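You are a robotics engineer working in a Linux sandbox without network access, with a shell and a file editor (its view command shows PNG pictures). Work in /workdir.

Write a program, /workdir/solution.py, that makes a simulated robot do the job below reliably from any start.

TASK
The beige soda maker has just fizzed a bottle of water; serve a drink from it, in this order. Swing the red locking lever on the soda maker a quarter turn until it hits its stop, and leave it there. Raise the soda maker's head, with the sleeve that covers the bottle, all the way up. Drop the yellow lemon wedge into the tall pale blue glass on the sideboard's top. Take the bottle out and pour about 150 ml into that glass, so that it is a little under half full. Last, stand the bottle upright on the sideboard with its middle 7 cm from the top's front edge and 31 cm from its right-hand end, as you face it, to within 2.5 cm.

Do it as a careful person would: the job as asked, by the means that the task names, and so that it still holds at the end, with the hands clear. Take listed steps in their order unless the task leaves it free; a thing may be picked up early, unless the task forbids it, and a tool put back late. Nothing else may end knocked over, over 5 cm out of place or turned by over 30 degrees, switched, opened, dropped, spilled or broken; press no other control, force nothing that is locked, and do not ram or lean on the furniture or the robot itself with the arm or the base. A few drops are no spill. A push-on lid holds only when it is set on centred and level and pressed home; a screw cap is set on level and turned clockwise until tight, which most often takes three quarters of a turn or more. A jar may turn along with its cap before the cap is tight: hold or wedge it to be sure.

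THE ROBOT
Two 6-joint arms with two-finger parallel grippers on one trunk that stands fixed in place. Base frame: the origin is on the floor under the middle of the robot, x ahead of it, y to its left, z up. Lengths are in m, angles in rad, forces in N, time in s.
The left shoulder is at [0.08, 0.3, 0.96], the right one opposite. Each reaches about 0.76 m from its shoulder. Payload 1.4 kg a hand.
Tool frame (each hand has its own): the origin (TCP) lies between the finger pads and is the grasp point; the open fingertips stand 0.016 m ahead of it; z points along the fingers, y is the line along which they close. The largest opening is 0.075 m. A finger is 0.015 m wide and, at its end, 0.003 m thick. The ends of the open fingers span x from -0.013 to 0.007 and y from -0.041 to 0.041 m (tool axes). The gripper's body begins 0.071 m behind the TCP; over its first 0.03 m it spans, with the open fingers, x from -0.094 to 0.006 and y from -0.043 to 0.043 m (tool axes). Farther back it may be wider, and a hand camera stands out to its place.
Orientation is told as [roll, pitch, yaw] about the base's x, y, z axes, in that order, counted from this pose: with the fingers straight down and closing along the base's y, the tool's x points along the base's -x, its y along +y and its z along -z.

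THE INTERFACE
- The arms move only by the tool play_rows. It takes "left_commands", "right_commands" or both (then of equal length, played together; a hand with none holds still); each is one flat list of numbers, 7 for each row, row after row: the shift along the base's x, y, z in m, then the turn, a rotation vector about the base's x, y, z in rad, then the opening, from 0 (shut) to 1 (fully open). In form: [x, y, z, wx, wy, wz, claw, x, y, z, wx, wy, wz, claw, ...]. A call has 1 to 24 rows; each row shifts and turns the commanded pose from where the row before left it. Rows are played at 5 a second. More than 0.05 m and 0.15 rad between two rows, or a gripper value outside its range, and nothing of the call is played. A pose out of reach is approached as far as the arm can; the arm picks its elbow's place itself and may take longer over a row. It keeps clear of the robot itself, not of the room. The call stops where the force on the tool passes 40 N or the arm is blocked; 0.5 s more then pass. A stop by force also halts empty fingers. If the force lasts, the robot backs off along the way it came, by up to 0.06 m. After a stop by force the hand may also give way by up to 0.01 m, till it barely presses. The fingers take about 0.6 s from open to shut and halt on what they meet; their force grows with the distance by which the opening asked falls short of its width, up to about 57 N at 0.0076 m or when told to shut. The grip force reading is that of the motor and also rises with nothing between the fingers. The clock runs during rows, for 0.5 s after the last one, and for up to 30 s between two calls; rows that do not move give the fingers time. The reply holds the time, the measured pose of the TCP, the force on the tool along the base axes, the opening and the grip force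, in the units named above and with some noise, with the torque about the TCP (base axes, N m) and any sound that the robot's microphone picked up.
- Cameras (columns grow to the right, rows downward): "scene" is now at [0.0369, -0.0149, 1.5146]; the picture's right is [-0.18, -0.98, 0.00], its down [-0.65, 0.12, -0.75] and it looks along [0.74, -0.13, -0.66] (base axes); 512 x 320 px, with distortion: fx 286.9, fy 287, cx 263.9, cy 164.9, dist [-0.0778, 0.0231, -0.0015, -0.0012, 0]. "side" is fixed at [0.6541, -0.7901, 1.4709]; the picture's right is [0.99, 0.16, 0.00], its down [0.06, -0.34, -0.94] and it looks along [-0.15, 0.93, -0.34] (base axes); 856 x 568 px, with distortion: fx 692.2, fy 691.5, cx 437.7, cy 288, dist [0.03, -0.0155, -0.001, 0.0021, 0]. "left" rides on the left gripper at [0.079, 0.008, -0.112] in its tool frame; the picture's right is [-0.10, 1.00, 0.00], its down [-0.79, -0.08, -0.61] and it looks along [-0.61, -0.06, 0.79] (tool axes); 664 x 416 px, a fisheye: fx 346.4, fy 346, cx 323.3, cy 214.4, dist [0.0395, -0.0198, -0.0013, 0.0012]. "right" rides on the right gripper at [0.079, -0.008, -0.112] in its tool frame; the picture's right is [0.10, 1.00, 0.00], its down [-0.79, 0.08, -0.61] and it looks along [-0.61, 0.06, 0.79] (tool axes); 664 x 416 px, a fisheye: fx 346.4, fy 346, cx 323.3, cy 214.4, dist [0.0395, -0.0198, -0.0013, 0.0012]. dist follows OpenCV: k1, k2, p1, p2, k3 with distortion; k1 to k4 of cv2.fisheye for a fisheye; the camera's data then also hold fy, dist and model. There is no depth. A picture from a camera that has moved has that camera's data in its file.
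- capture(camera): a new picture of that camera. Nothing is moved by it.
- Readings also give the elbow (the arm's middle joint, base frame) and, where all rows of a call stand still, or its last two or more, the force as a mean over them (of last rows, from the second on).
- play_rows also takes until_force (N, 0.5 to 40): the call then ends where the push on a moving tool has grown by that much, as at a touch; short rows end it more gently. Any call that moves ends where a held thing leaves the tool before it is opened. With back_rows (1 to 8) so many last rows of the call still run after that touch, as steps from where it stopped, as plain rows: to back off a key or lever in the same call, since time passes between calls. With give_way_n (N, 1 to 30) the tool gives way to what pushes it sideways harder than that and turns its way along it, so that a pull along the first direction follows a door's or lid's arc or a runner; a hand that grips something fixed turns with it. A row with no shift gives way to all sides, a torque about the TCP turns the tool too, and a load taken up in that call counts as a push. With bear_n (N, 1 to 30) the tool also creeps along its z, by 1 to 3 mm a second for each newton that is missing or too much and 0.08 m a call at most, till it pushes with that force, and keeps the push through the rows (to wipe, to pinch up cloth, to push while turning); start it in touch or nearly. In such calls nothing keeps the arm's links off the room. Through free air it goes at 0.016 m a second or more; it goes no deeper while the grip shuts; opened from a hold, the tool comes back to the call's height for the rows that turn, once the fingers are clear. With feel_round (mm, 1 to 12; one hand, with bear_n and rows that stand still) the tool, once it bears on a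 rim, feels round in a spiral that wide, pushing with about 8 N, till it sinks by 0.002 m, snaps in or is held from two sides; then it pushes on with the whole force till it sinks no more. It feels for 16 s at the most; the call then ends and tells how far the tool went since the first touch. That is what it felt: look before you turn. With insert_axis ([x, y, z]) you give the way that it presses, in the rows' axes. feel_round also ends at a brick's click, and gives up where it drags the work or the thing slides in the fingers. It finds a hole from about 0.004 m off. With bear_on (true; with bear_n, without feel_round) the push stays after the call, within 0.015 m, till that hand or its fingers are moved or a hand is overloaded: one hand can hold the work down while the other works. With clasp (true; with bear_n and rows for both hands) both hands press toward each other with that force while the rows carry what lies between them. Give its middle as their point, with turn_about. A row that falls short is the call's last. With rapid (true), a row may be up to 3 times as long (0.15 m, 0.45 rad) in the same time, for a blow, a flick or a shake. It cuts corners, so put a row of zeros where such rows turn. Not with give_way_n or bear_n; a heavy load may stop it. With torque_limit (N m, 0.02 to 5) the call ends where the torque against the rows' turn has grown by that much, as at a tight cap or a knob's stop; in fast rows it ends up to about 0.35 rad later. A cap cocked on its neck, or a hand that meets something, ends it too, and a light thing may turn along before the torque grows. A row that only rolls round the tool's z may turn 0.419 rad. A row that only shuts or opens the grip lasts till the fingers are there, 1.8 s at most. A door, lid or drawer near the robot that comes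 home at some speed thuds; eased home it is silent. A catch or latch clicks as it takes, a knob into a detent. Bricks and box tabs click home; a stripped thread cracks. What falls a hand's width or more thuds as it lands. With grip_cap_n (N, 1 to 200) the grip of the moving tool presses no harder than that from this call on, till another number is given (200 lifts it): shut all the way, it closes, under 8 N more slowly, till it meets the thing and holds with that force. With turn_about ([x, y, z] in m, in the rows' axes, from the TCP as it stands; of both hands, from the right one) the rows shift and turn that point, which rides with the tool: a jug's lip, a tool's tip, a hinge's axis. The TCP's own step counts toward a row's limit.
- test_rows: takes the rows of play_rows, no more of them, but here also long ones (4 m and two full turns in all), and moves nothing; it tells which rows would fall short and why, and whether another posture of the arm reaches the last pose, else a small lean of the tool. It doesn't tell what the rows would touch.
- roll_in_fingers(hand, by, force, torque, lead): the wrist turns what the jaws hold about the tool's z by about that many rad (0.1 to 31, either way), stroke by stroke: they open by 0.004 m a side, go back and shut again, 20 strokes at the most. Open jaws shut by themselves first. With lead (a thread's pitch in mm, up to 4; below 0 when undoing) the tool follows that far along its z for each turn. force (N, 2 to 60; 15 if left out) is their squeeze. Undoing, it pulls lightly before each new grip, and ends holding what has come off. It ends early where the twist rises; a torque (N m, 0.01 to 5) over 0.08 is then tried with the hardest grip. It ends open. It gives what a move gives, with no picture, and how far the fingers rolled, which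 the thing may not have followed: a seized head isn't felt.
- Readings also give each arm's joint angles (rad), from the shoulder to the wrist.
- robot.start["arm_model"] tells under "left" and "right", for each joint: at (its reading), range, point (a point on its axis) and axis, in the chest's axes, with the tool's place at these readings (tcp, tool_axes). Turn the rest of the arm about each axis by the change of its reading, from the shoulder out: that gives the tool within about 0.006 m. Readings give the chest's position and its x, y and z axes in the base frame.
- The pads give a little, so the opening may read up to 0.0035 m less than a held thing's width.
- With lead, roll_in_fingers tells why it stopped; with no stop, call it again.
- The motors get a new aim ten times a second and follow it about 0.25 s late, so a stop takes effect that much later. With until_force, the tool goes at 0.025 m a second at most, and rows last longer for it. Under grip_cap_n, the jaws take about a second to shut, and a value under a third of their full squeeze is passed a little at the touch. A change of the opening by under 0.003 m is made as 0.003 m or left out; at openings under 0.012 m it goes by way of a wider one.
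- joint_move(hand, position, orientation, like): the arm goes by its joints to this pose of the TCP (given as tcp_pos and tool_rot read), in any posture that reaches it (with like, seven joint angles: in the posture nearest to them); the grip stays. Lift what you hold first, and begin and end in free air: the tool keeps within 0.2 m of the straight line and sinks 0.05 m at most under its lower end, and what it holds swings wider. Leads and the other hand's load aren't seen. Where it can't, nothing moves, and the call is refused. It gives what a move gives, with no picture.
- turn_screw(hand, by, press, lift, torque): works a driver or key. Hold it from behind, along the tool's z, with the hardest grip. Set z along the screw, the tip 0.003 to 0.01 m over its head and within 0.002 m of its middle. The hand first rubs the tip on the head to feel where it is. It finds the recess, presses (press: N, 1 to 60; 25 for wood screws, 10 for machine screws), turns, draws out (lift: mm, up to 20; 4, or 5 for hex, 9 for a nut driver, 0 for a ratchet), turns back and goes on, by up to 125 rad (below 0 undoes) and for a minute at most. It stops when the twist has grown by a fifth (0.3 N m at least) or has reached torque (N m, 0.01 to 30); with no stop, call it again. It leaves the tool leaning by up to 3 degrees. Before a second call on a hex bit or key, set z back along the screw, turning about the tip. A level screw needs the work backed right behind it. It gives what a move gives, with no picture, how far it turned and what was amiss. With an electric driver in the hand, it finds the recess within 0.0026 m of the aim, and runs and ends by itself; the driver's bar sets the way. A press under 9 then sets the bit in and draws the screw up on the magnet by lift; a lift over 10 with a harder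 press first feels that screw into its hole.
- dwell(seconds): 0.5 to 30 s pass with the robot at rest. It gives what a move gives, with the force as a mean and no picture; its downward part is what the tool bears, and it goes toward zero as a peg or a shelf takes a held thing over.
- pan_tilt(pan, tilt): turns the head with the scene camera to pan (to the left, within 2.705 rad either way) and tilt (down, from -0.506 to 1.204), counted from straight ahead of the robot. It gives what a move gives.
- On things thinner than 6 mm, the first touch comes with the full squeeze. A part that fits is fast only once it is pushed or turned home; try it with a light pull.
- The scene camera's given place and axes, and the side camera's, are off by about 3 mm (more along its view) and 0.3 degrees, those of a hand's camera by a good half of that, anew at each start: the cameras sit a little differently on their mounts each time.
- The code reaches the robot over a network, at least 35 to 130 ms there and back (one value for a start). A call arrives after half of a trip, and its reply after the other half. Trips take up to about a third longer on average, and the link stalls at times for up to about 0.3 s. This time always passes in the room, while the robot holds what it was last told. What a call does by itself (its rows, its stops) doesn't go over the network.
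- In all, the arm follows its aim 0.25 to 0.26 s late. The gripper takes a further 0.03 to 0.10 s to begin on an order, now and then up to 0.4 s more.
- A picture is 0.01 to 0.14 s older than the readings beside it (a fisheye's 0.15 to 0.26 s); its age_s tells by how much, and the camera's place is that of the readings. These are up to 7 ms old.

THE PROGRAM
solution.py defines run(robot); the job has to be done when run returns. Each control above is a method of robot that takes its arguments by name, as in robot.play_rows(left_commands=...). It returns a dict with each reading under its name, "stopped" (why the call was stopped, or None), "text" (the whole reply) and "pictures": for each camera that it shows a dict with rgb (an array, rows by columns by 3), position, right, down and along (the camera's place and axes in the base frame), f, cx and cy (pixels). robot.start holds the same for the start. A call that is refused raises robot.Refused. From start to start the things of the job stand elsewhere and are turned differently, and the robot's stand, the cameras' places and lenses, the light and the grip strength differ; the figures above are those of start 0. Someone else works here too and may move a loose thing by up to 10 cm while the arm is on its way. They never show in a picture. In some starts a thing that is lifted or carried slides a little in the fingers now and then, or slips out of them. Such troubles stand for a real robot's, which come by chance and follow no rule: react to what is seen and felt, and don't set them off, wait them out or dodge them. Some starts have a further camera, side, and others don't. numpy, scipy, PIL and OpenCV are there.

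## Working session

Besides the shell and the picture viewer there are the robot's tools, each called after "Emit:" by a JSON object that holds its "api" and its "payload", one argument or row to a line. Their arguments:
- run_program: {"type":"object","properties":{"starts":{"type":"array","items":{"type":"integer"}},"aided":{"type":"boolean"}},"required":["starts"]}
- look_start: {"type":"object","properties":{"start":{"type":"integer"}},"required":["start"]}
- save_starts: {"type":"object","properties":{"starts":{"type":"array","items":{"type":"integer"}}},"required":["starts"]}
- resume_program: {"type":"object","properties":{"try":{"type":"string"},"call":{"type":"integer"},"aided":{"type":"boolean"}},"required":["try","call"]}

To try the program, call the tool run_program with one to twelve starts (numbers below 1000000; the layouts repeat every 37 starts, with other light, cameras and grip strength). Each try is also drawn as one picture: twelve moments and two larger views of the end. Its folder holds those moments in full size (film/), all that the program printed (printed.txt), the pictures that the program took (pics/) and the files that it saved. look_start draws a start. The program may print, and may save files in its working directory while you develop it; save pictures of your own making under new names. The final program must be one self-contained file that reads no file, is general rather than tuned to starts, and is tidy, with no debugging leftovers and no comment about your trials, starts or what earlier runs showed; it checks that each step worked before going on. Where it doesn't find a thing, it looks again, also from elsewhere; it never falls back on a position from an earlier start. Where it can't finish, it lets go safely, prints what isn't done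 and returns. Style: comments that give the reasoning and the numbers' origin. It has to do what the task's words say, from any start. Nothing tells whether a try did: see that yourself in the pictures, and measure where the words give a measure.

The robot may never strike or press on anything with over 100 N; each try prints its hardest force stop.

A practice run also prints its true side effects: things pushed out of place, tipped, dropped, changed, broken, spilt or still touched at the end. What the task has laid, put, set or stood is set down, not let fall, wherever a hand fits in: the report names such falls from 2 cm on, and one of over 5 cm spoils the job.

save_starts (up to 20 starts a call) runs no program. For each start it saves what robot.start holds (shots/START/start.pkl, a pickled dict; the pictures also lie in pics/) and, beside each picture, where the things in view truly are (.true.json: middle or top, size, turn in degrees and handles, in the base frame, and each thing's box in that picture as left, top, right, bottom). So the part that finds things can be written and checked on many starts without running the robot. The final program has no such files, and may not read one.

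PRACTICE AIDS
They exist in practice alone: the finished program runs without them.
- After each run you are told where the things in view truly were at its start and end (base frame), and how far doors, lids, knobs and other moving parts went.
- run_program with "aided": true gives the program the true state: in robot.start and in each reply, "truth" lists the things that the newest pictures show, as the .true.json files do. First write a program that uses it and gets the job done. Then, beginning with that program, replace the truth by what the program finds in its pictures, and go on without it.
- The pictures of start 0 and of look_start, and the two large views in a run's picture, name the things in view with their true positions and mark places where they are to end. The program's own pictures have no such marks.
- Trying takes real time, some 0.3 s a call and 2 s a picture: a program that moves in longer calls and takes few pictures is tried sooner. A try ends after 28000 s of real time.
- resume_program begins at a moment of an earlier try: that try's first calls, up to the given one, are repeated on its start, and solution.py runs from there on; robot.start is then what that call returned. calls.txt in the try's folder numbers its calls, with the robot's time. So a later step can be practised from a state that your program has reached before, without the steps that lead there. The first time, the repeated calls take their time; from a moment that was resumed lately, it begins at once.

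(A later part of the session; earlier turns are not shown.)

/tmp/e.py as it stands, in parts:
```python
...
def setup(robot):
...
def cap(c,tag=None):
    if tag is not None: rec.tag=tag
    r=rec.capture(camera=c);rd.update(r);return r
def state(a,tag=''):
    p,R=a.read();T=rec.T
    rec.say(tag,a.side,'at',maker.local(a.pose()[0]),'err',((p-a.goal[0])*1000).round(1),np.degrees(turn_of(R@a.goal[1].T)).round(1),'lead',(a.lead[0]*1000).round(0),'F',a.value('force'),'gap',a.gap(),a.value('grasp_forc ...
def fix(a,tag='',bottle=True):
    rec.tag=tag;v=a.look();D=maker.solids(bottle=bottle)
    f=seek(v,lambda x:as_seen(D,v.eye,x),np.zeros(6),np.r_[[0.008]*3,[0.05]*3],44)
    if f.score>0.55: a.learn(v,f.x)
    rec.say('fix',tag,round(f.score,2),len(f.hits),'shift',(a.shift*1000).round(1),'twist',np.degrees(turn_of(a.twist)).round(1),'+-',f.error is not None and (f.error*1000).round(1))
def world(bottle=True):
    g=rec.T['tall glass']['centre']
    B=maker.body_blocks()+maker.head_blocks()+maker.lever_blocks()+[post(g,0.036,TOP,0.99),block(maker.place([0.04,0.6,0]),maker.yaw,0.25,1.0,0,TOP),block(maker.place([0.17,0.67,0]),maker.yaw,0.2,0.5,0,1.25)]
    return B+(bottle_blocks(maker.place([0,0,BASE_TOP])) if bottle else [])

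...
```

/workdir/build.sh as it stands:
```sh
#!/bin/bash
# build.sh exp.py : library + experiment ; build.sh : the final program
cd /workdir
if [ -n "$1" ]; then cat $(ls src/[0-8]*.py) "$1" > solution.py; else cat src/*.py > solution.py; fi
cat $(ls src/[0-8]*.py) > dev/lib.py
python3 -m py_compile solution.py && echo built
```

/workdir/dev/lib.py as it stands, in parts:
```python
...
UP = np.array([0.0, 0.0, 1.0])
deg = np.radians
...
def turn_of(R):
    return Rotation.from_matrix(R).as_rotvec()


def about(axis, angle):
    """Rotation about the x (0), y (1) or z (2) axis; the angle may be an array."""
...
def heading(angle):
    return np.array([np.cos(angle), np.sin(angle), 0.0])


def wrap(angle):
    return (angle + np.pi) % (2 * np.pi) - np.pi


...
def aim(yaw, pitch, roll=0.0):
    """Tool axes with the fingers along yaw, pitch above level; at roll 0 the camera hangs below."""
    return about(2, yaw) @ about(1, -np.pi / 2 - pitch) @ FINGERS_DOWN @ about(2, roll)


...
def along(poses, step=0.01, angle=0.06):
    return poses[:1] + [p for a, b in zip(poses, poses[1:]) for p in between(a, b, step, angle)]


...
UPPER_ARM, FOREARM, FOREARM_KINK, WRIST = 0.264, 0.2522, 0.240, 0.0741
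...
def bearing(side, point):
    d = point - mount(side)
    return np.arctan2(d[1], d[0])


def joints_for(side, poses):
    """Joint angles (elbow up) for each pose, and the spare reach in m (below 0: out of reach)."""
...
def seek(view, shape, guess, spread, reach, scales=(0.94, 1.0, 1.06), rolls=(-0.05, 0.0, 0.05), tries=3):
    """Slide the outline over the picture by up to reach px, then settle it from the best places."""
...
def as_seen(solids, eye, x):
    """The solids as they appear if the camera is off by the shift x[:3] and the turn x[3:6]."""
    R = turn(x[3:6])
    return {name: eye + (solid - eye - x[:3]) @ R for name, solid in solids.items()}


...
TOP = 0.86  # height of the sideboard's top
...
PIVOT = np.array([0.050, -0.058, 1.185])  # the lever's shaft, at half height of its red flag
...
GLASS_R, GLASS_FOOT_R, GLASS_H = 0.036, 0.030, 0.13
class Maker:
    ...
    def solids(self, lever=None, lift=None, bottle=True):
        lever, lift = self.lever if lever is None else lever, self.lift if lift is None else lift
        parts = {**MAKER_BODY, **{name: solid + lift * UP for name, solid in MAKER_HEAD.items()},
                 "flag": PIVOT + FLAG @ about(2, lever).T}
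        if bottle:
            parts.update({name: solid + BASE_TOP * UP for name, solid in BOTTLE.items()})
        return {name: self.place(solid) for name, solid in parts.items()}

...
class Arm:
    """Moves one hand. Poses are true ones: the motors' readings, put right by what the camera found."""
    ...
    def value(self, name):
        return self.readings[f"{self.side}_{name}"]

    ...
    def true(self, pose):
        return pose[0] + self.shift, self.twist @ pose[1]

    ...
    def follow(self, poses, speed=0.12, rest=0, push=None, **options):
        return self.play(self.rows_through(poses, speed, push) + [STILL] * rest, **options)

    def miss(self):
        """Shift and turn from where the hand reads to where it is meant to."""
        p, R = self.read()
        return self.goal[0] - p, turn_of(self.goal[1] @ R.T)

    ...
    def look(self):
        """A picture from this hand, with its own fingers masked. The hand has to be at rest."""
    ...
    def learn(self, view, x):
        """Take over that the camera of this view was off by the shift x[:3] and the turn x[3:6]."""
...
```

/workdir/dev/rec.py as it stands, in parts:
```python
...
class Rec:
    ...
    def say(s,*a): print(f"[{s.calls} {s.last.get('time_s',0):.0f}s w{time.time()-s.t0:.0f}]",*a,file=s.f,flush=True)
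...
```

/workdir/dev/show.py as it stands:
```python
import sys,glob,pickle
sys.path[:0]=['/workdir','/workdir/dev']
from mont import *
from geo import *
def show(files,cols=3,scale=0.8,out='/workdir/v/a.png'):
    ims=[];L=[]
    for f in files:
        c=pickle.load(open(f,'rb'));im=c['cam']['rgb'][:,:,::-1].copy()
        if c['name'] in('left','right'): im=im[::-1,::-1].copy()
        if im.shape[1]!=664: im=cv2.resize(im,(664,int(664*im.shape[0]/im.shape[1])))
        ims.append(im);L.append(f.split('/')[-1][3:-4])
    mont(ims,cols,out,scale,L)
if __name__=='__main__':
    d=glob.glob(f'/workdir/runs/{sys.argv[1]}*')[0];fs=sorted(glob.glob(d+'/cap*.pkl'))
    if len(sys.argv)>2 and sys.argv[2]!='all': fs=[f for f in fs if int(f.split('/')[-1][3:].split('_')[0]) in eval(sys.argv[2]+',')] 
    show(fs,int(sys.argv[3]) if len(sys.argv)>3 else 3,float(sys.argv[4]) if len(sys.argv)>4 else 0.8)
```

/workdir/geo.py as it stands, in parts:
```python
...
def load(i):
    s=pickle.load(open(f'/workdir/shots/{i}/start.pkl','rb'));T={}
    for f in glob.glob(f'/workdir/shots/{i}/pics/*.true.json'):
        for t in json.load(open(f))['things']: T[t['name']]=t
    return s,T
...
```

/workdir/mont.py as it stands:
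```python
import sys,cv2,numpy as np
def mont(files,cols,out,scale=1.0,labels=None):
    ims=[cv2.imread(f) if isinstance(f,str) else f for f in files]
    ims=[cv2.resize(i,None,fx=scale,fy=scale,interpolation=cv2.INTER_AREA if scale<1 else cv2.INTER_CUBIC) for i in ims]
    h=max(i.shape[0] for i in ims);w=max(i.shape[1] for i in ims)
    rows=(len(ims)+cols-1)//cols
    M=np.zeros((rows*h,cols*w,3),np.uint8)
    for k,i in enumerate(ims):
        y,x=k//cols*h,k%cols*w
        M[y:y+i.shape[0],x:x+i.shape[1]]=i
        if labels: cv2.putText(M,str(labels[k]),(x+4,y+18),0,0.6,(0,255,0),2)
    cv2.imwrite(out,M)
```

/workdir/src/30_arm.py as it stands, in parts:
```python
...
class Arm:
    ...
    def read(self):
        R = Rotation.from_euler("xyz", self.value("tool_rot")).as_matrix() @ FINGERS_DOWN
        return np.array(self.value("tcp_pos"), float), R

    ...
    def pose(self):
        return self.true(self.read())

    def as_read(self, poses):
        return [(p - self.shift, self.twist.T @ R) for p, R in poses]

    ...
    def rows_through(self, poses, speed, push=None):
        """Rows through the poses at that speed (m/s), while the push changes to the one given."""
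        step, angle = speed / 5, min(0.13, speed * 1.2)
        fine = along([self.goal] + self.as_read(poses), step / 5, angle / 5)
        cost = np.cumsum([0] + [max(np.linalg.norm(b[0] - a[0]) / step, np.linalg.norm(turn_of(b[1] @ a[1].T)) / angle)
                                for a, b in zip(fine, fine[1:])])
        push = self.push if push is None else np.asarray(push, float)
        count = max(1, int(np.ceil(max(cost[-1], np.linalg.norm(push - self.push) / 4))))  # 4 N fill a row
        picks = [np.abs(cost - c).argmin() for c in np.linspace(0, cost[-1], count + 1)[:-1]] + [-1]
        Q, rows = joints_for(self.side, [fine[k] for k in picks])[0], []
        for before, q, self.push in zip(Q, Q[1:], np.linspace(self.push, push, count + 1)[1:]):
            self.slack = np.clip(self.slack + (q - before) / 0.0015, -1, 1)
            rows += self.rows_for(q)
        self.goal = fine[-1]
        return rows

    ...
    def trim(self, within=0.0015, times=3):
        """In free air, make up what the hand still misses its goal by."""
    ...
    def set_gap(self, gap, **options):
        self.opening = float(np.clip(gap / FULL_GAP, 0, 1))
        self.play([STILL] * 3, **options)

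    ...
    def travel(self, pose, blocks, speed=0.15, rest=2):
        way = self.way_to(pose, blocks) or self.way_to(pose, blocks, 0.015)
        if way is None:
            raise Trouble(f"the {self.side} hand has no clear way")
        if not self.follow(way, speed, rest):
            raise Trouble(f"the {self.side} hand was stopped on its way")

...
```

```bash
cd /workdir; cat runs/018_start23/log.txt; tail -26 runs/018_start23/calls.txt | tr '\n' ';'
```

```text
[0 213s w0] restored
[3 216s w19] 0.255 [ 0.5037 -0.0564  0.9708] [0.574, -0.152, 1.04]
[4 217s w23] 216.7 [ 0.5981 -0.1411  1.0667]
[5 217s w26] 0.244 [ 0.5063 -0.0574  1.0119] [0.575, -0.153, 1.083]
[6 217s w29] 0.251 [ 0.5063 -0.0574  1.0119] [0.575, -0.153, 1.083]
[7 217s w31] 0.234 [ 0.5063 -0.0574  1.0119] [0.575, -0.153, 1.083]
[8 217s w34] 0.251 [ 0.5063 -0.0574  1.012 ] [0.575, -0.153, 1.083]
[9 217s w36] 0.245 [ 0.5063 -0.0574  1.012 ] [0.575, -0.153, 1.083]
[10 217s w39] 0.239 [ 0.5063 -0.0574  1.012 ] [0.575, -0.153, 1.083]
[11 217s w43] 0.256 [ 0.5063 -0.0574  1.012 ] [0.575, -0.153, 1.083]
[12 217s w45] 0.229 [ 0.5063 -0.0574  1.012 ] [0.575, -0.153, 1.083]
[13 217s w47] 0.236 [ 0.5063 -0.0574  1.0121] [0.575, -0.153, 1.083]
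[14 217s w50] 0.243 [ 0.5063 -0.0574  1.0121] [0.575, -0.153, 1.083]
[15 217s w54] 0.227 [ 0.5063 -0.0574  1.0121] [0.575, -0.153, 1.083]
[16 217s w56] 0.233 [ 0.5063 -0.0574  1.0121] [0.575, -0.153, 1.083]
[17 217s w59] 0.24 [ 0.5063 -0.0574  1.0121] [0.575, -0.153, 1.083]
[18 217s w62] 0.247 [ 0.5063 -0.0574  1.0121] [0.575, -0.153, 1.083]
[19 217s w65] 0.231 [ 0.5063 -0.0574  1.0122] [0.575, -0.153, 1.083]
[20 217s w67] 0.224 [ 0.5063 -0.0574  1.0122] [0.575, -0.153, 1.083]
[21 217s w69] 0.241 [ 0.5063 -0.0574  1.0122] [0.575, -0.153, 1.083]
[22 217s w73] 0.245 [ 0.5063 -0.0574  1.0122] [0.575, -0.153, 1.083]
[23 217s w75] 0.252 [ 0.5063 -0.0574  1.0122] [0.575, -0.153, 1.083]
[24 217s w78] 0.236 [ 0.5063 -0.0574  1.0122] [0.575, -0.153, 1.083]
[25 217s w82] 0.252 [ 0.5063 -0.0574  1.0123] [0.575, -0.153, 1.083]
[26 217s w85] 0.256 [ 0.5063 -0.0574  1.0123] [0.575, -0.153, 1.083]
183 213.1 s capture;184 215.7 s dwell;185 215.9 s capture;186 216.7 s play_rows;187 216.9 s capture;188 217.0 s capture;189 217.2 s capture;190 217.3 s capture;191 217.5 s capture;192 217.6 s capture;193 217.8 s capture;194 217.9 s capture;195 218.1 s capture;196 218.2 s capture;197 218.4 s capture;198 218.5 s capture;199 218.6 s capture;200 218.8 s capture;201 218.9 s capture;202 219.1 s capture;203 219.2 s capture;204 219.4 s capture;205 219.6 s capture;206 219.7 s capture;207 219.8 s capture;208 220.0 s capture;
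```

```bash
cd /workdir; cat > dev/e1.py <<'EOF'
def run(robot):
    setup(robot);a=arms['left']
    def watch(n,t):
        z=[];L=[]
        for k in range(n):
            r=cap('left','w');c=r['pictures']['left'];z.append(round(1000*c['position'][2]));L.append(round(1000*rec.T['lemon wedge']['centre'][2]))
        rec.say(t,'told spare',joints_for('left',[a.told])[1].round(4),'miss',a.miss()[0],'cam z',z,'lemon',L)
    p,R=a.true(a.goal);u=heading(bearing('left',p))
    for d,sp in ((0.02,0.02),(0.028,0.01),(0.034,0.005),(0.0,0.02),(0.028,0.15),(0.0,0.15)):
        a.follow([(p+d*u,R)],sp,0);watch(7,(d,sp))
EOF
cat dev/exp_common.py dev/e1.py > /tmp/e.py; ./build.sh /tmp/e.py
```

```text
built
```

Emit:
{"api": "resume_program", "payload": {
  "try": "017_start23",
  "call": 182,
  "aided": true
}}

```text
start 23: the program ran to its end; ended at 229 s after 49 calls; force stops 0; side effects: lemon wedge is still touched; picture: runs/019_start23/film.png
truly, at the start (base frame, m): soda maker catch middle [0.706, -0.026, 1.176], turned to 0.0 degrees (shut 0.0, open 90.0); soda maker head middle [0.657, 0.027, 1.132], slid to 0.135 (shut 0.0, open 0.138); lemon wedge middle [0.568, 0.121, 0.867], turned -161.0 degrees; tall glass middle [0.622, -0.183, 0.925], turned 136.0 degrees; soda bottle middle [0.656, 0.027, 0.989], turned 180.0 degrees; sideboard top [0.511, 0.76, 0.86], turned -180.0 degrees; filter spigot middle [0.644, 0.287, 1.044], turned to 0.0 degrees (shut 0.0, open 60.0); linen cupboard drawer middle [0.624, 0.1, 0.733], slid to 0.0 (shut 0.0, open 0.304); water filter middle [0.734, 0.287, 0.99], turned -90.0 degrees; dispenser knob middle [0.606, 0.62, 1.026], turned to 0.0 degrees (shut 0.0, open 360.0); filter reservoir middle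 [0.756, 0.287, 1.145], turned -90.0 degrees; cereal dispenser middle [0.676, 0.62, 1.035], turned -90.0 degrees
truly, at the end (base frame, m): soda maker catch middle [0.699, -0.051, 1.176], turned to 90.0 degrees (shut 0.0, open 90.0); soda maker head middle [0.641, -0.006, 1.267], slid to 0.0002 (shut 0.0, open 0.138); lemon wedge middle [0.571, -0.151, 1.069], turned 143.0 degrees; tall glass middle [0.622, -0.183, 0.925], turned 136.0 degrees; soda bottle middle [0.641, -0.005, 0.989], turned -166.0 degrees; sideboard top [0.511, 0.76, 0.86], turned -180.0 degrees; soda maker middle [0.684, 0.005, 1.08], turned -76.0 degrees; fizz button middle [0.645, -0.005, 1.294], slid to -0.0 (shut 0.0, open 0.003); lid middle [0.85, -0.15, 0.868], turned -180.0 degrees; linen cupboard drawer middle [0.624, 0.1, 0.733], slid to 0.0 (shut 0.0, open 0.304); filter spigot middle [0.644, 0.287, 1.044], turned to 0.0 degrees (shut 0.0, open 60.0)
truly, parts that move: soda maker catch turns from 0 (shut) to 90 (open) degrees: 0 at the start, 0 to 90 on the way, 90 at the end; soda maker head slides from 0 (shut) to 138 (open) mm: 135 at the start, 0.2 to 135 on the way, 0.2 at the end; filter spigot turns from 0 (shut) to 60 (open) degrees: 0 at the start, 0 to 0 on the way, 0 at the end; linen cupboard drawer slides from 0 (shut) to 304 (open) mm: 0 at the start, 0 to 0 on the way, 0 at the end; dispenser knob turns from 0 (shut) to 360 (open) degrees: 0 at the start, 0 to 0 on the way, 0 at the end; fizz button slides from 0 (shut) to 3 (open) mm: -0 at the start, -0 to -0 on the way, -0 at the end
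```

```bash
cd /workdir; cat runs/019_start23/log.txt; rm runs/01[89]*/cap*_w.pkl
```

```text
[0 213s w0] restored
[9 215s w28] (0.02, 0.02) told spare [0.0202] miss [-0.0013 -0.0005  0.001 ] cam z [981, 981, 981, 981, 981, 981, 981] lemon [1054, 1054, 1054, 1054, 1054, 1054, 1054]
[17 217s w53] (0.028, 0.01) told spare [0.0128] miss [-0.0005 -0.0011  0.0029] cam z [980, 980, 980, 980, 980, 980, 980] lemon [1051, 1051, 1051, 1051, 1051, 1051, 1051]
[25 220s w79] (0.034, 0.005) told spare [0.0072] miss [-0.0013 -0.0002  0.0013] cam z [981, 981, 981, 981, 981, 981, 981] lemon [1051, 1051, 1051, 1051, 1051, 1051, 1051]
[33 224s w106] (0.0, 0.02) told spare [0.0402] miss [-0.001  -0.0022  0.015 ] cam z [966, 965, 969, 970, 970, 970, 970] lemon [1026, 1031, 1038, 1039, 1039, 1039, 1039]
[41 226s w126] (0.028, 0.15) told spare [0.0128] miss [-0.0021 -0.0004  0.0034] cam z [976, 970, 970, 970, 970, 970, 970] lemon [1075, 1072, 1067, 1060, 1053, 1046, 1039]
[49 228s w148] (0.0, 0.15) told spare [0.0402] miss [-0.0018 -0.0007 -0.0075] cam z [991, 988, 989, 989, 989, 989, 992] lemon [1034, 1034, 1041, 1048, 1056, 1062, 1068]
```

```bash
cd /workdir; ls runs/019_start23/pics | tail -32 | tr '\n' ' '; python3 - <<'EOF'
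import glob,cv2,json,numpy as np
from mont import mont
fs=sorted(glob.glob('runs/019_start23/pics/*left.png'))
print(len(fs));sel=fs[-14:]
ims=[cv2.imread(f)[::-1,::-1].copy() for f in sel]
mont([ims[i] for i in (0,3,6,7,10,13)],3,'v/a.png',0.7,[0,3,6,7,10,13])
for f in sel:
    t=f.replace('.png','.true.json')
    try:
        print([ (x['centre'],x['yaw'],x['tilt']) for x in json.load(open(t))['things'] if x['name']=='lemon wedge'])
    except Exception as e: print(e);break
EOF
```

```text
259_left.json 259_left.png 260_left.json 260_left.png 262_left.json 262_left.png 263_left.json 263_left.png 264_left.json 264_left.png 265_left.json 265_left.png 266_left.json 266_left.png 267_left.json 267_left.png 268_left.json 268_left.png 270_left.json 270_left.png 271_left.json 271_left.png 272_left.json 272_left.png 273_left.json 273_left.png 274_left.json 274_left.png 275_left.json 275_left.png 276_left.json 276_left.png 42
[Errno 2] No such file or directory: 'runs/019_start23/pics/262_left.true.json'
```

View /workdir/v/a.png

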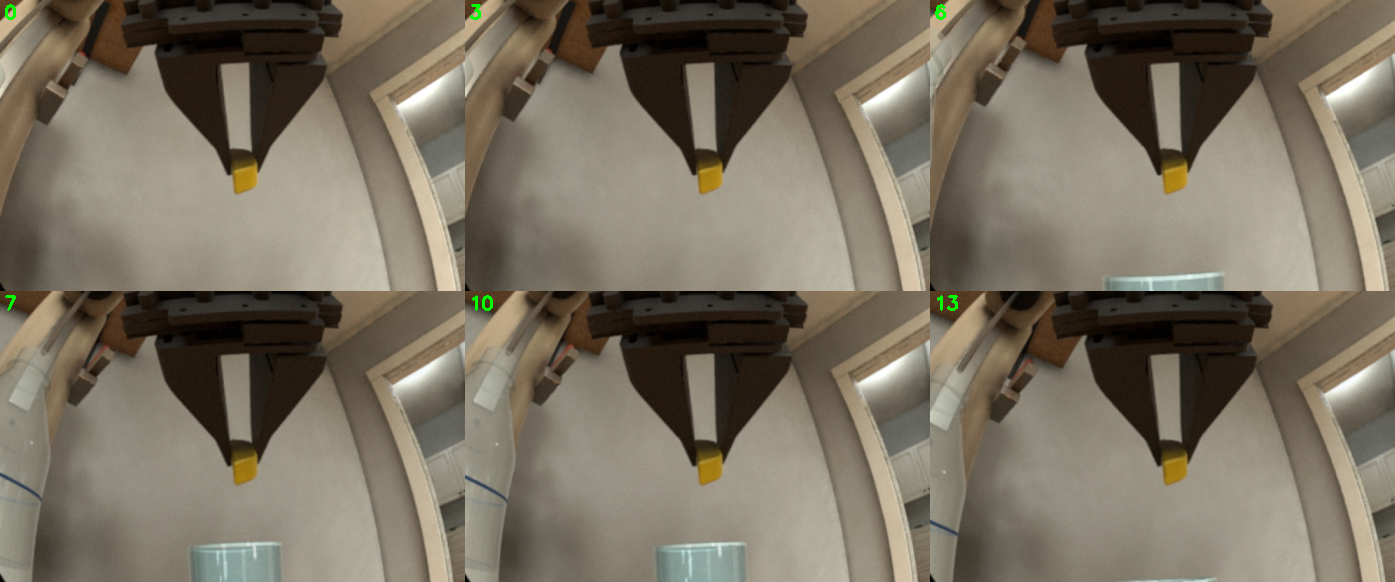

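```bash
cd /workdir; python3 - <<'EOF'
s=open('src/30_arm.py').read()
old=s[s.index("        cost = np.cumsum([0] + [max("):s.index("        push = self.push if push is None")]
new='''        # Near full stretch the true hand strays from its readings unless the elbow goes slowly.
        bend = np.maximum(joints_for(self.side, fine)[0][:, 2] - FOREARM_KINK, 0.25)
        cost = np.cumsum([0] + [max(np.linalg.norm(b[0] - a[0]) / step, np.linalg.norm(turn_of(b[1] @ a[1].T)) / angle,
                                    elbow / 0.11) for a, b, elbow in zip(fine, fine[1:], np.abs(np.diff(np.log(bend))))])
'''
s=s.replace(old,new).replace("fine = along([self.goal] + self.as_read(poses), step / 5, angle / 5)","fine = along([self.goal] + self.as_read(poses), min(step / 5, 0.002), angle / 5)")
open('src/30_arm.py','w').write(s)
EOF
cat > dev/e1.py <<'EOF'
def run(robot):
    setup(robot);a=arms['left'];r=arms['right'];B=world()
    g=np.array(rec.T['tall glass']['centre']);g[2]=TOP+GLASS_H
    R=aim(bearing('left',g),deg(14));u=heading(bearing('left',g));tip=np.array([0.005,0,0.009])
    def fixl(t):
        cap('left',t);p,Rr=a.pose();d=np.array(rec.T['lemon wedge']['centre'])-(p+Rr@tip);a.shift=a.shift+d
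        rec.say(t,'shift',a.shift,'spare',joints_for('left',[a.read()])[1],rec.T['lemon wedge'])
    fixl('s0')
    a.follow([(g+0.045*UP-0.06*u-R@tip,R)],0.08,1);fixl('short')
    for k in range(2):
        a.follow([(g+0.04*UP-0.005*u-R@tip,R)],0.05,1);fixl('over')
    cap('side');a.set_gap(0.04);cap('left','open');cap('scene');rec.say(rec.T['lemon wedge'])
    a.follow([(g+0.06*UP-0.12*u-R@tip,R)],0.1);a.opening=1
    a.travel((np.array([0.30,0.3,1.08]),aim(0,-0.3)),B,0.2);cap('scene','dropped');cap('side');rec.say(rec.T['lemon wedge'])
    # bottle
    o=np.array(rec.T['soda bottle']['centre']);o[2]=1.094
    R=aim(bearing('right',o),deg(8));z=R[:,2];u=heading(bearing('right',o))
    G=lambda d,h=0:(o-0.004*z-d*u+h*UP,R)
    r.shift=np.zeros(3);r.twist=np.eye(3)
    rec.say('spare',joints_for('right',[G(0),G(0.1)])[1])
    r.travel(G(0.10),B);r.trim();fix(r,'b10');r.follow([G(0.05)],0.06,1);r.trim();fix(r,'b5');r.follow([G(0.0)],0.04,1);r.trim();fix(r,'b0');state(r,'b0');cap('side');cap('scene')
EOF
cat dev/exp_common.py dev/e1.py > /tmp/e.py; ./build.sh /tmp/e.py
```

```text
built
```

Emit:
{"api": "resume_program", "payload": {
  "try": "017_start23",
  "call": 182,
  "aided": true
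}}

```text
start 23: the program ran to its end; ended at 241 s after 27 calls; force stops 0; side effects: none; picture: runs/020_start23/film.png
truly, at the start (base frame, m): soda maker catch middle [0.706, -0.026, 1.176], turned to 0.0 degrees (shut 0.0, open 90.0); soda maker head middle [0.657, 0.027, 1.132], slid to 0.135 (shut 0.0, open 0.138); lemon wedge middle [0.568, 0.121, 0.867], turned -161.0 degrees; tall glass middle [0.622, -0.183, 0.925], turned 136.0 degrees; soda bottle middle [0.656, 0.027, 0.989], turned 180.0 degrees; sideboard top [0.511, 0.76, 0.86], turned -180.0 degrees; filter spigot middle [0.644, 0.287, 1.044], turned to 0.0 degrees (shut 0.0, open 60.0); linen cupboard drawer middle [0.624, 0.1, 0.733], slid to 0.0 (shut 0.0, open 0.304); water filter middle [0.734, 0.287, 0.99], turned -90.0 degrees; dispenser knob middle [0.606, 0.62, 1.026], turned to 0.0 degrees (shut 0.0, open 360.0); filter reservoir middle [0.756, 0.287, 1.145], turned -90.0 degrees; cereal dispenser middle [0.676, 0.62, 1.035], turned -90.0 degrees
truly, at the end (base frame, m): soda maker catch middle [0.699, -0.051, 1.176], turned to 90.0 degrees (shut 0.0, open 90.0); soda maker head middle [0.641, -0.006, 1.267], slid to 0.0002 (shut 0.0, open 0.138); lemon wedge middle [0.613, -0.195, 0.884], turned 99.0 degrees; tall glass middle [0.622, -0.183, 0.925], turned 136.0 degrees; soda bottle middle [0.641, -0.005, 0.989], turned -166.0 degrees; sideboard top [0.511, 0.76, 0.86], turned -180.0 degrees; soda maker middle [0.684, 0.005, 1.08], turned -76.0 degrees; fizz button middle [0.645, -0.005, 1.294], slid to -0.0 (shut 0.0, open 0.003); filter spigot middle [0.644, 0.287, 1.044], turned to 0.0 degrees (shut 0.0, open 60.0); filter reservoir middle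 [0.756, 0.287, 1.145], turned -90.0 degrees; water filter middle [0.734, 0.287, 0.99], turned -90.0 degrees; lid middle [0.85, -0.15, 0.868], turned -180.0 degrees; linen cupboard drawer middle [0.624, 0.1, 0.733], slid to 0.0 (shut 0.0, open 0.304); dispenser knob middle [0.606, 0.62, 1.026], turned to 0.0 degrees (shut 0.0, open 360.0)
truly, parts that move: soda maker catch turns from 0 (shut) to 90 (open) degrees: 0 at the start, 0 to 90 on the way, 90 at the end; soda maker head slides from 0 (shut) to 138 (open) mm: 135 at the start, 0.2 to 135 on the way, 0.2 at the end; filter spigot turns from 0 (shut) to 60 (open) degrees: 0 at the start, 0 to 0 on the way, 0 at the end; linen cupboard drawer slides from 0 (shut) to 304 (open) mm: 0 at the start, 0 to 0 on the way, 0 at the end; dispenser knob turns from 0 (shut) to 360 (open) degrees: 0 at the start, 0 to 0 on the way, 0 at the end; fizz button slides from 0 (shut) to 3 (open) mm: -0 at the start, -0 to -0 on the way, -0 at the end
```

```bash
cd /workdir; cat runs/020_start23/log.txt; ls runs/020_start23 | tr '\n' ' '; python3 dev/show.py 020 "3,5,6,7,9,10,11,13,14" 3 0.9
```

```text
[0 213s w0] restored
[2 213s w4] s0 shift [-0.0286 -0.0063  0.0217] spare [0.0419] {'name': 'lemon wedge', 'centre': [0.574, -0.152, 1.039], 'size': [0.044, 0.014, 0.014], 'yaw': 143.0, 'tilt': 46, 'foot_top_z': [1.018, 1.06]}
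[4 215s w20] short shift [-0.0362 -0.003   0.024 ] spare [0.0704] {'name': 'lemon wedge', 'centre': [0.569, -0.141, 1.035], 'size': [0.044, 0.014, 0.014], 'yaw': 146.0, 'tilt': 66, 'foot_top_z': [1.012, 1.058]}
[6 218s w40] over shift [-0.0398 -0.0018  0.0233] spare [0.0232] {'name': 'lemon wedge', 'centre': [0.616, -0.179, 1.036], 'size': [0.044, 0.014, 0.014], 'yaw': 147.0, 'tilt': 67, 'foot_top_z': [1.013, 1.059]}
[8 219s w51] over shift [-0.0411 -0.0009  0.023 ] spare [0.0206] {'name': 'lemon wedge', 'centre': [0.618, -0.179, 1.024], 'size': [0.044, 0.014, 0.014], 'yaw': 146.0, 'tilt': 66, 'foot_top_z': [1.001, 1.047]}
[10 220s w62]    !! ['heard: thud']
[12 220s w65] {'name': 'lemon wedge', 'centre': [0.613, -0.195, 0.884], 'size': [0.044, 0.014, 0.014], 'yaw': 99.0, 'tilt': 64, 'foot_top_z': [0.863, 0.905]}
[16 227s w110] {'name': 'lemon wedge', 'centre': [0.613, -0.195, 0.884], 'size': [0.044, 0.014, 0.014], 'yaw': 99.0, 'tilt': 64, 'foot_top_z': [0.863, 0.905]}
[16 227s w110] spare [0.0843 0.0688]
[19 233s w146] fix b10 0.69 478 shift [ 11.4   0.4 -18.5] twist [-4.3  2.5 -0.3] +- [0.8 0.8 0.7 1.8 2.6 2.6]
[23 237s w172] fix b5 0.7 508 shift [ 13.9  -1.  -19.6] twist [-4.2  2.4 -1. ] +- [0.5 0.6 0.5 1.4 2.  2.5]
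[25 240s w190] fix b0 0.66 507 shift [ 14.3  -0.8 -17.8] twist [-4.2  2.4 -1.4] +- [0.2 0.2 0.4 1.3 1.4 2.1]
[25 240s w190] b0 right at [-0.0025  0.0005  1.0956] err [-0.3  0.3  0.4] [0.1 0.3 0. ] lead [-0. -2. 12.] F [-5.4, -3.0, -0.7] gap 0.075 0.1 | lever 90.0 head 0.0002
calls.txt cap01_scene_.pkl cap02_left_s0.pkl cap03_left_short.pkl cap04_left_over.pkl cap05_left_over.pkl cap06_side_over.pkl cap07_left_open.pkl cap08_scene_open.pkl cap09_scene_dropped.pkl cap10_side_dropped.pkl cap11_right_b10.pkl cap12_right_b5.pkl cap13_right_b0.pkl cap14_side_b0.pkl cap15_scene_b0.pkl film film.png log.txt pics printed.txt raw.txt solution.py states.pkl 
```

View /workdir/v/a.png

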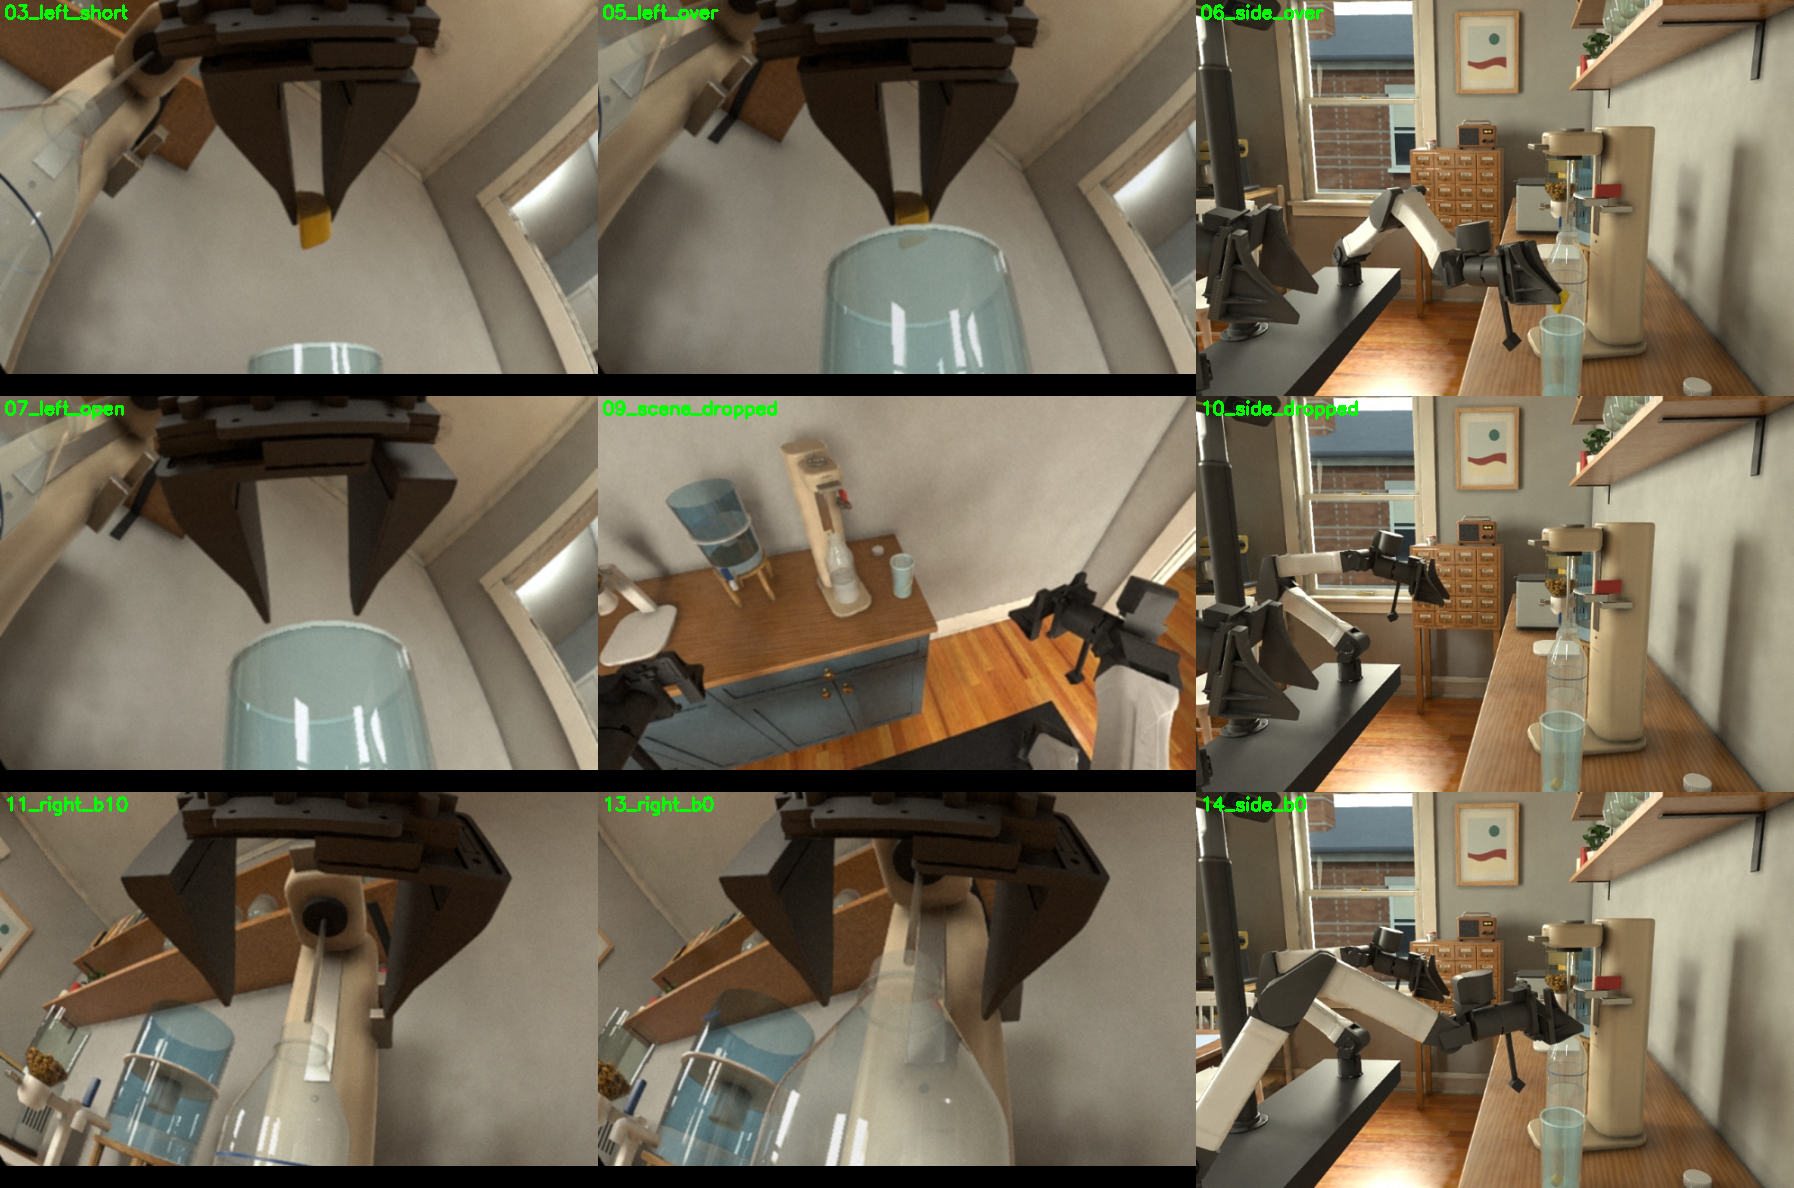

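```bash
cd /workdir; cat > dev/offs.py <<'EOF'
import sys,pickle,glob;sys.path[:0]=['/workdir','/workdir/dev']
from lib import *
np.set_printoptions(precision=1,suppress=True,linewidth=200)
def maker_of(T):
    c=T['soda maker catch'];h=T['soda maker head'];d=np.array(c['pivot'][:2])-h['handles'][0][:2]
    yaw=np.arctan2(d[1],d[0])-np.arctan2(-0.058,0.114)
    if abs(wrap(4*yaw+np.pi)%np.pi)<0.04 or abs(wrap(4*yaw+np.pi)%np.pi)>np.pi-0.04: yaw=deg(45*round(np.degrees(yaw)/45))
    o=np.array(c['pivot'])-about(2,yaw)@PIVOT
    m=Maker(o[0],o[1],yaw);m.lever=deg(c['now']);m.lift=0.135-h['now'];return m
class Fake:
    def __init__(s,c): s.c=c
    def capture(s,camera): return {'pictures':{camera:s.c['cam']}}
def arm_of(c): return Arm(Fake(c),dict(c['read']),c['name'])
if __name__=='__main__':
  out=[]
  for f in sorted(glob.glob('/workdir/runs/*/cap*_left_*.pkl')+glob.glob('/workdir/runs/*/cap*_right_*.pkl')):
    c=pickle.load(open(f,'rb'))
    if 'soda maker head' not in c['T'] or 'soda maker catch' not in c['T']: continue
    try: a=arm_of(c);m=maker_of(c['T'])
    except Exception as e: continue
    v=a.look();D=m.solids()
    fit=seek(v,lambda x:as_seen(D,v.eye,x),np.zeros(6),np.r_[[0.015]*3,[0.05]*3],70)
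    if fit.score<0.56 or len(fit.hits)<200: continue
    a.learn(v,fit.x);q,qt=joints_for(a.side,[a.read(),a.pose()])[0]
    out.append((f.split('/')[-2].split('start')[1],a.side,q,a.read(),a.pose(),np.array(a.value('force')),f))
    print(f.split('/')[-2][:3],out[-1][0],a.side[0],f.split('_')[-1][:-4].ljust(7),round(fit.score,2),'q',np.degrees(q).round(0),'d',np.degrees(qt-q),'sh',a.shift*1000,flush=True)
  pickle.dump(out,open('/tmp/offs.pkl','wb'))
EOF
timeout 550 python3 dev/offs.py > /tmp/offs.txt; wc -l /tmp/offs.txt; awk 'NR%2==1' /tmp/offs.txt | head -60
```

```text
37 /tmp/offs.txt
004 0 l         0.75 q [  0. -24. 140. -25.  73.  -0.] d [-2.8 -1.2  1.1 -0.5 -4.2  1.5] sh [-6.2  6.1  0.8]
004 0 l         0.84 q [21.  3. 95. -8. 93.  0.] d [-0.8 -1.9  2.  -0.4 -1.8  1. ] sh [-7.2  4.4  1.1]
004 0 l         0.82 q [21. 18. 51. 38. 94.  1.] d [-1.4 -1.6  1.1  0.6 -3.   0.4] sh [-6.4  6.1  3.1]
004 0 r         0.79 q [ -0. -24. 141. -27.  73.  -0.] d [ 0.5 -3.7  1.2  0.4  0.5 -3.3] sh [-11.   -0.3  12. ]
004 0 r         0.79 q [22. 45. 15. 52. 72. -6.] d [  0.8  -9.7  15.1 -11.4   0.9  -2.3] sh [-6.7  1.5 32.9]
005 23 r pre     0.76 q [ 11.  25.  80. -16.  71.  90.] d [-0.5  3.4 -4.3  4.4 -0.8 -2.7] sh [ 13.4  -0.4 -19. ]
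005 23 r th0     0.71 q [ 14.  38.  61. -12.  73.  92.] d [-0.1  3.5 -5.1  5.3  0.2 -2.6] sh [ 12.9   1.4 -19.5]
005 23 r th60    0.68 q [13. 46. 46. -5. 71. 93.] d [-0.2  4.3 -8.3  8.5 -0.8 -2.4] sh [  8.3   1.9 -17. ]
005 23 r after   0.66 q [ 12.  33.  70. -15.  71.  93.] d [-0.   2.8 -4.8  7.  -0.6 -2.4] sh [  9.2   3.  -19.4]
006 23 r pre     0.65 q [ 12.  33.  70. -15.  71.  93.] d [-0.   2.8 -4.7  6.7 -0.5 -2.4] sh [  9.3   3.2 -19.8]
006 23 r after   0.76 q [  9.  34.  68. -14.  66.  92.] d [  0.1   3.3 -10.1   5.   -0.4  -2.5] sh [ 7.5  2.8 26.1]
007 23 r after   0.74 q [ 10.  36.  64. -13.  67.  93.] d [ 0.2  3.3 -8.4  4.7 -0.1 -2.5] sh [ 8.9  3.8 11.7]
011 23 l ltouch  0.65 q [ 20.  54.  55.  32.  73. -16.] d [  1.1  -8.4  14.9 -12.2   1.5   0.1] sh [-10.8  -3.8  13.4]
015 23 r h       0.56 q [26. 18. 67.  1. 92. 93.] d [-0.5  3.9 -6.4  7.3 -0.5 -2.5] sh [ 14.3   2.7 -17.6]
015 23 r out     0.71 q [24. -6. 95. -1. 85. 93.] d [-0.7  1.8 -0.8  2.5 -0.7 -2.8] sh [ 10.3   0.6 -20. ]
016 23 l hover   0.56 q [ 23.  40.  59.  50. 105.  22.] d [ 1.9 -8.  11.8 -9.1  2.5  0.8] sh [-11.5  -6.4  15.6]
020 23 l over    0.56 q [ 38.  66.  48. -33.  88.   3.] d [  2.   -6.8  15.7 -15.8   2.3  -3.2] sh [-30.4   3.1  19.6]
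020 23 l open    0.57 q [ 38.  68.  46. -32.  88.   3.] d [  2.1  -9.   17.9 -15.3   2.7  -1.1] sh [-34.1   3.5  25.9]
020 23 r b5      0.57 q [ 27.  21. 107. -49.  91.   3.] d [ 0.1  0.7 -3.1  8.5  1.5 -2.1] sh [  7.6  -1.2 -17.4]
```

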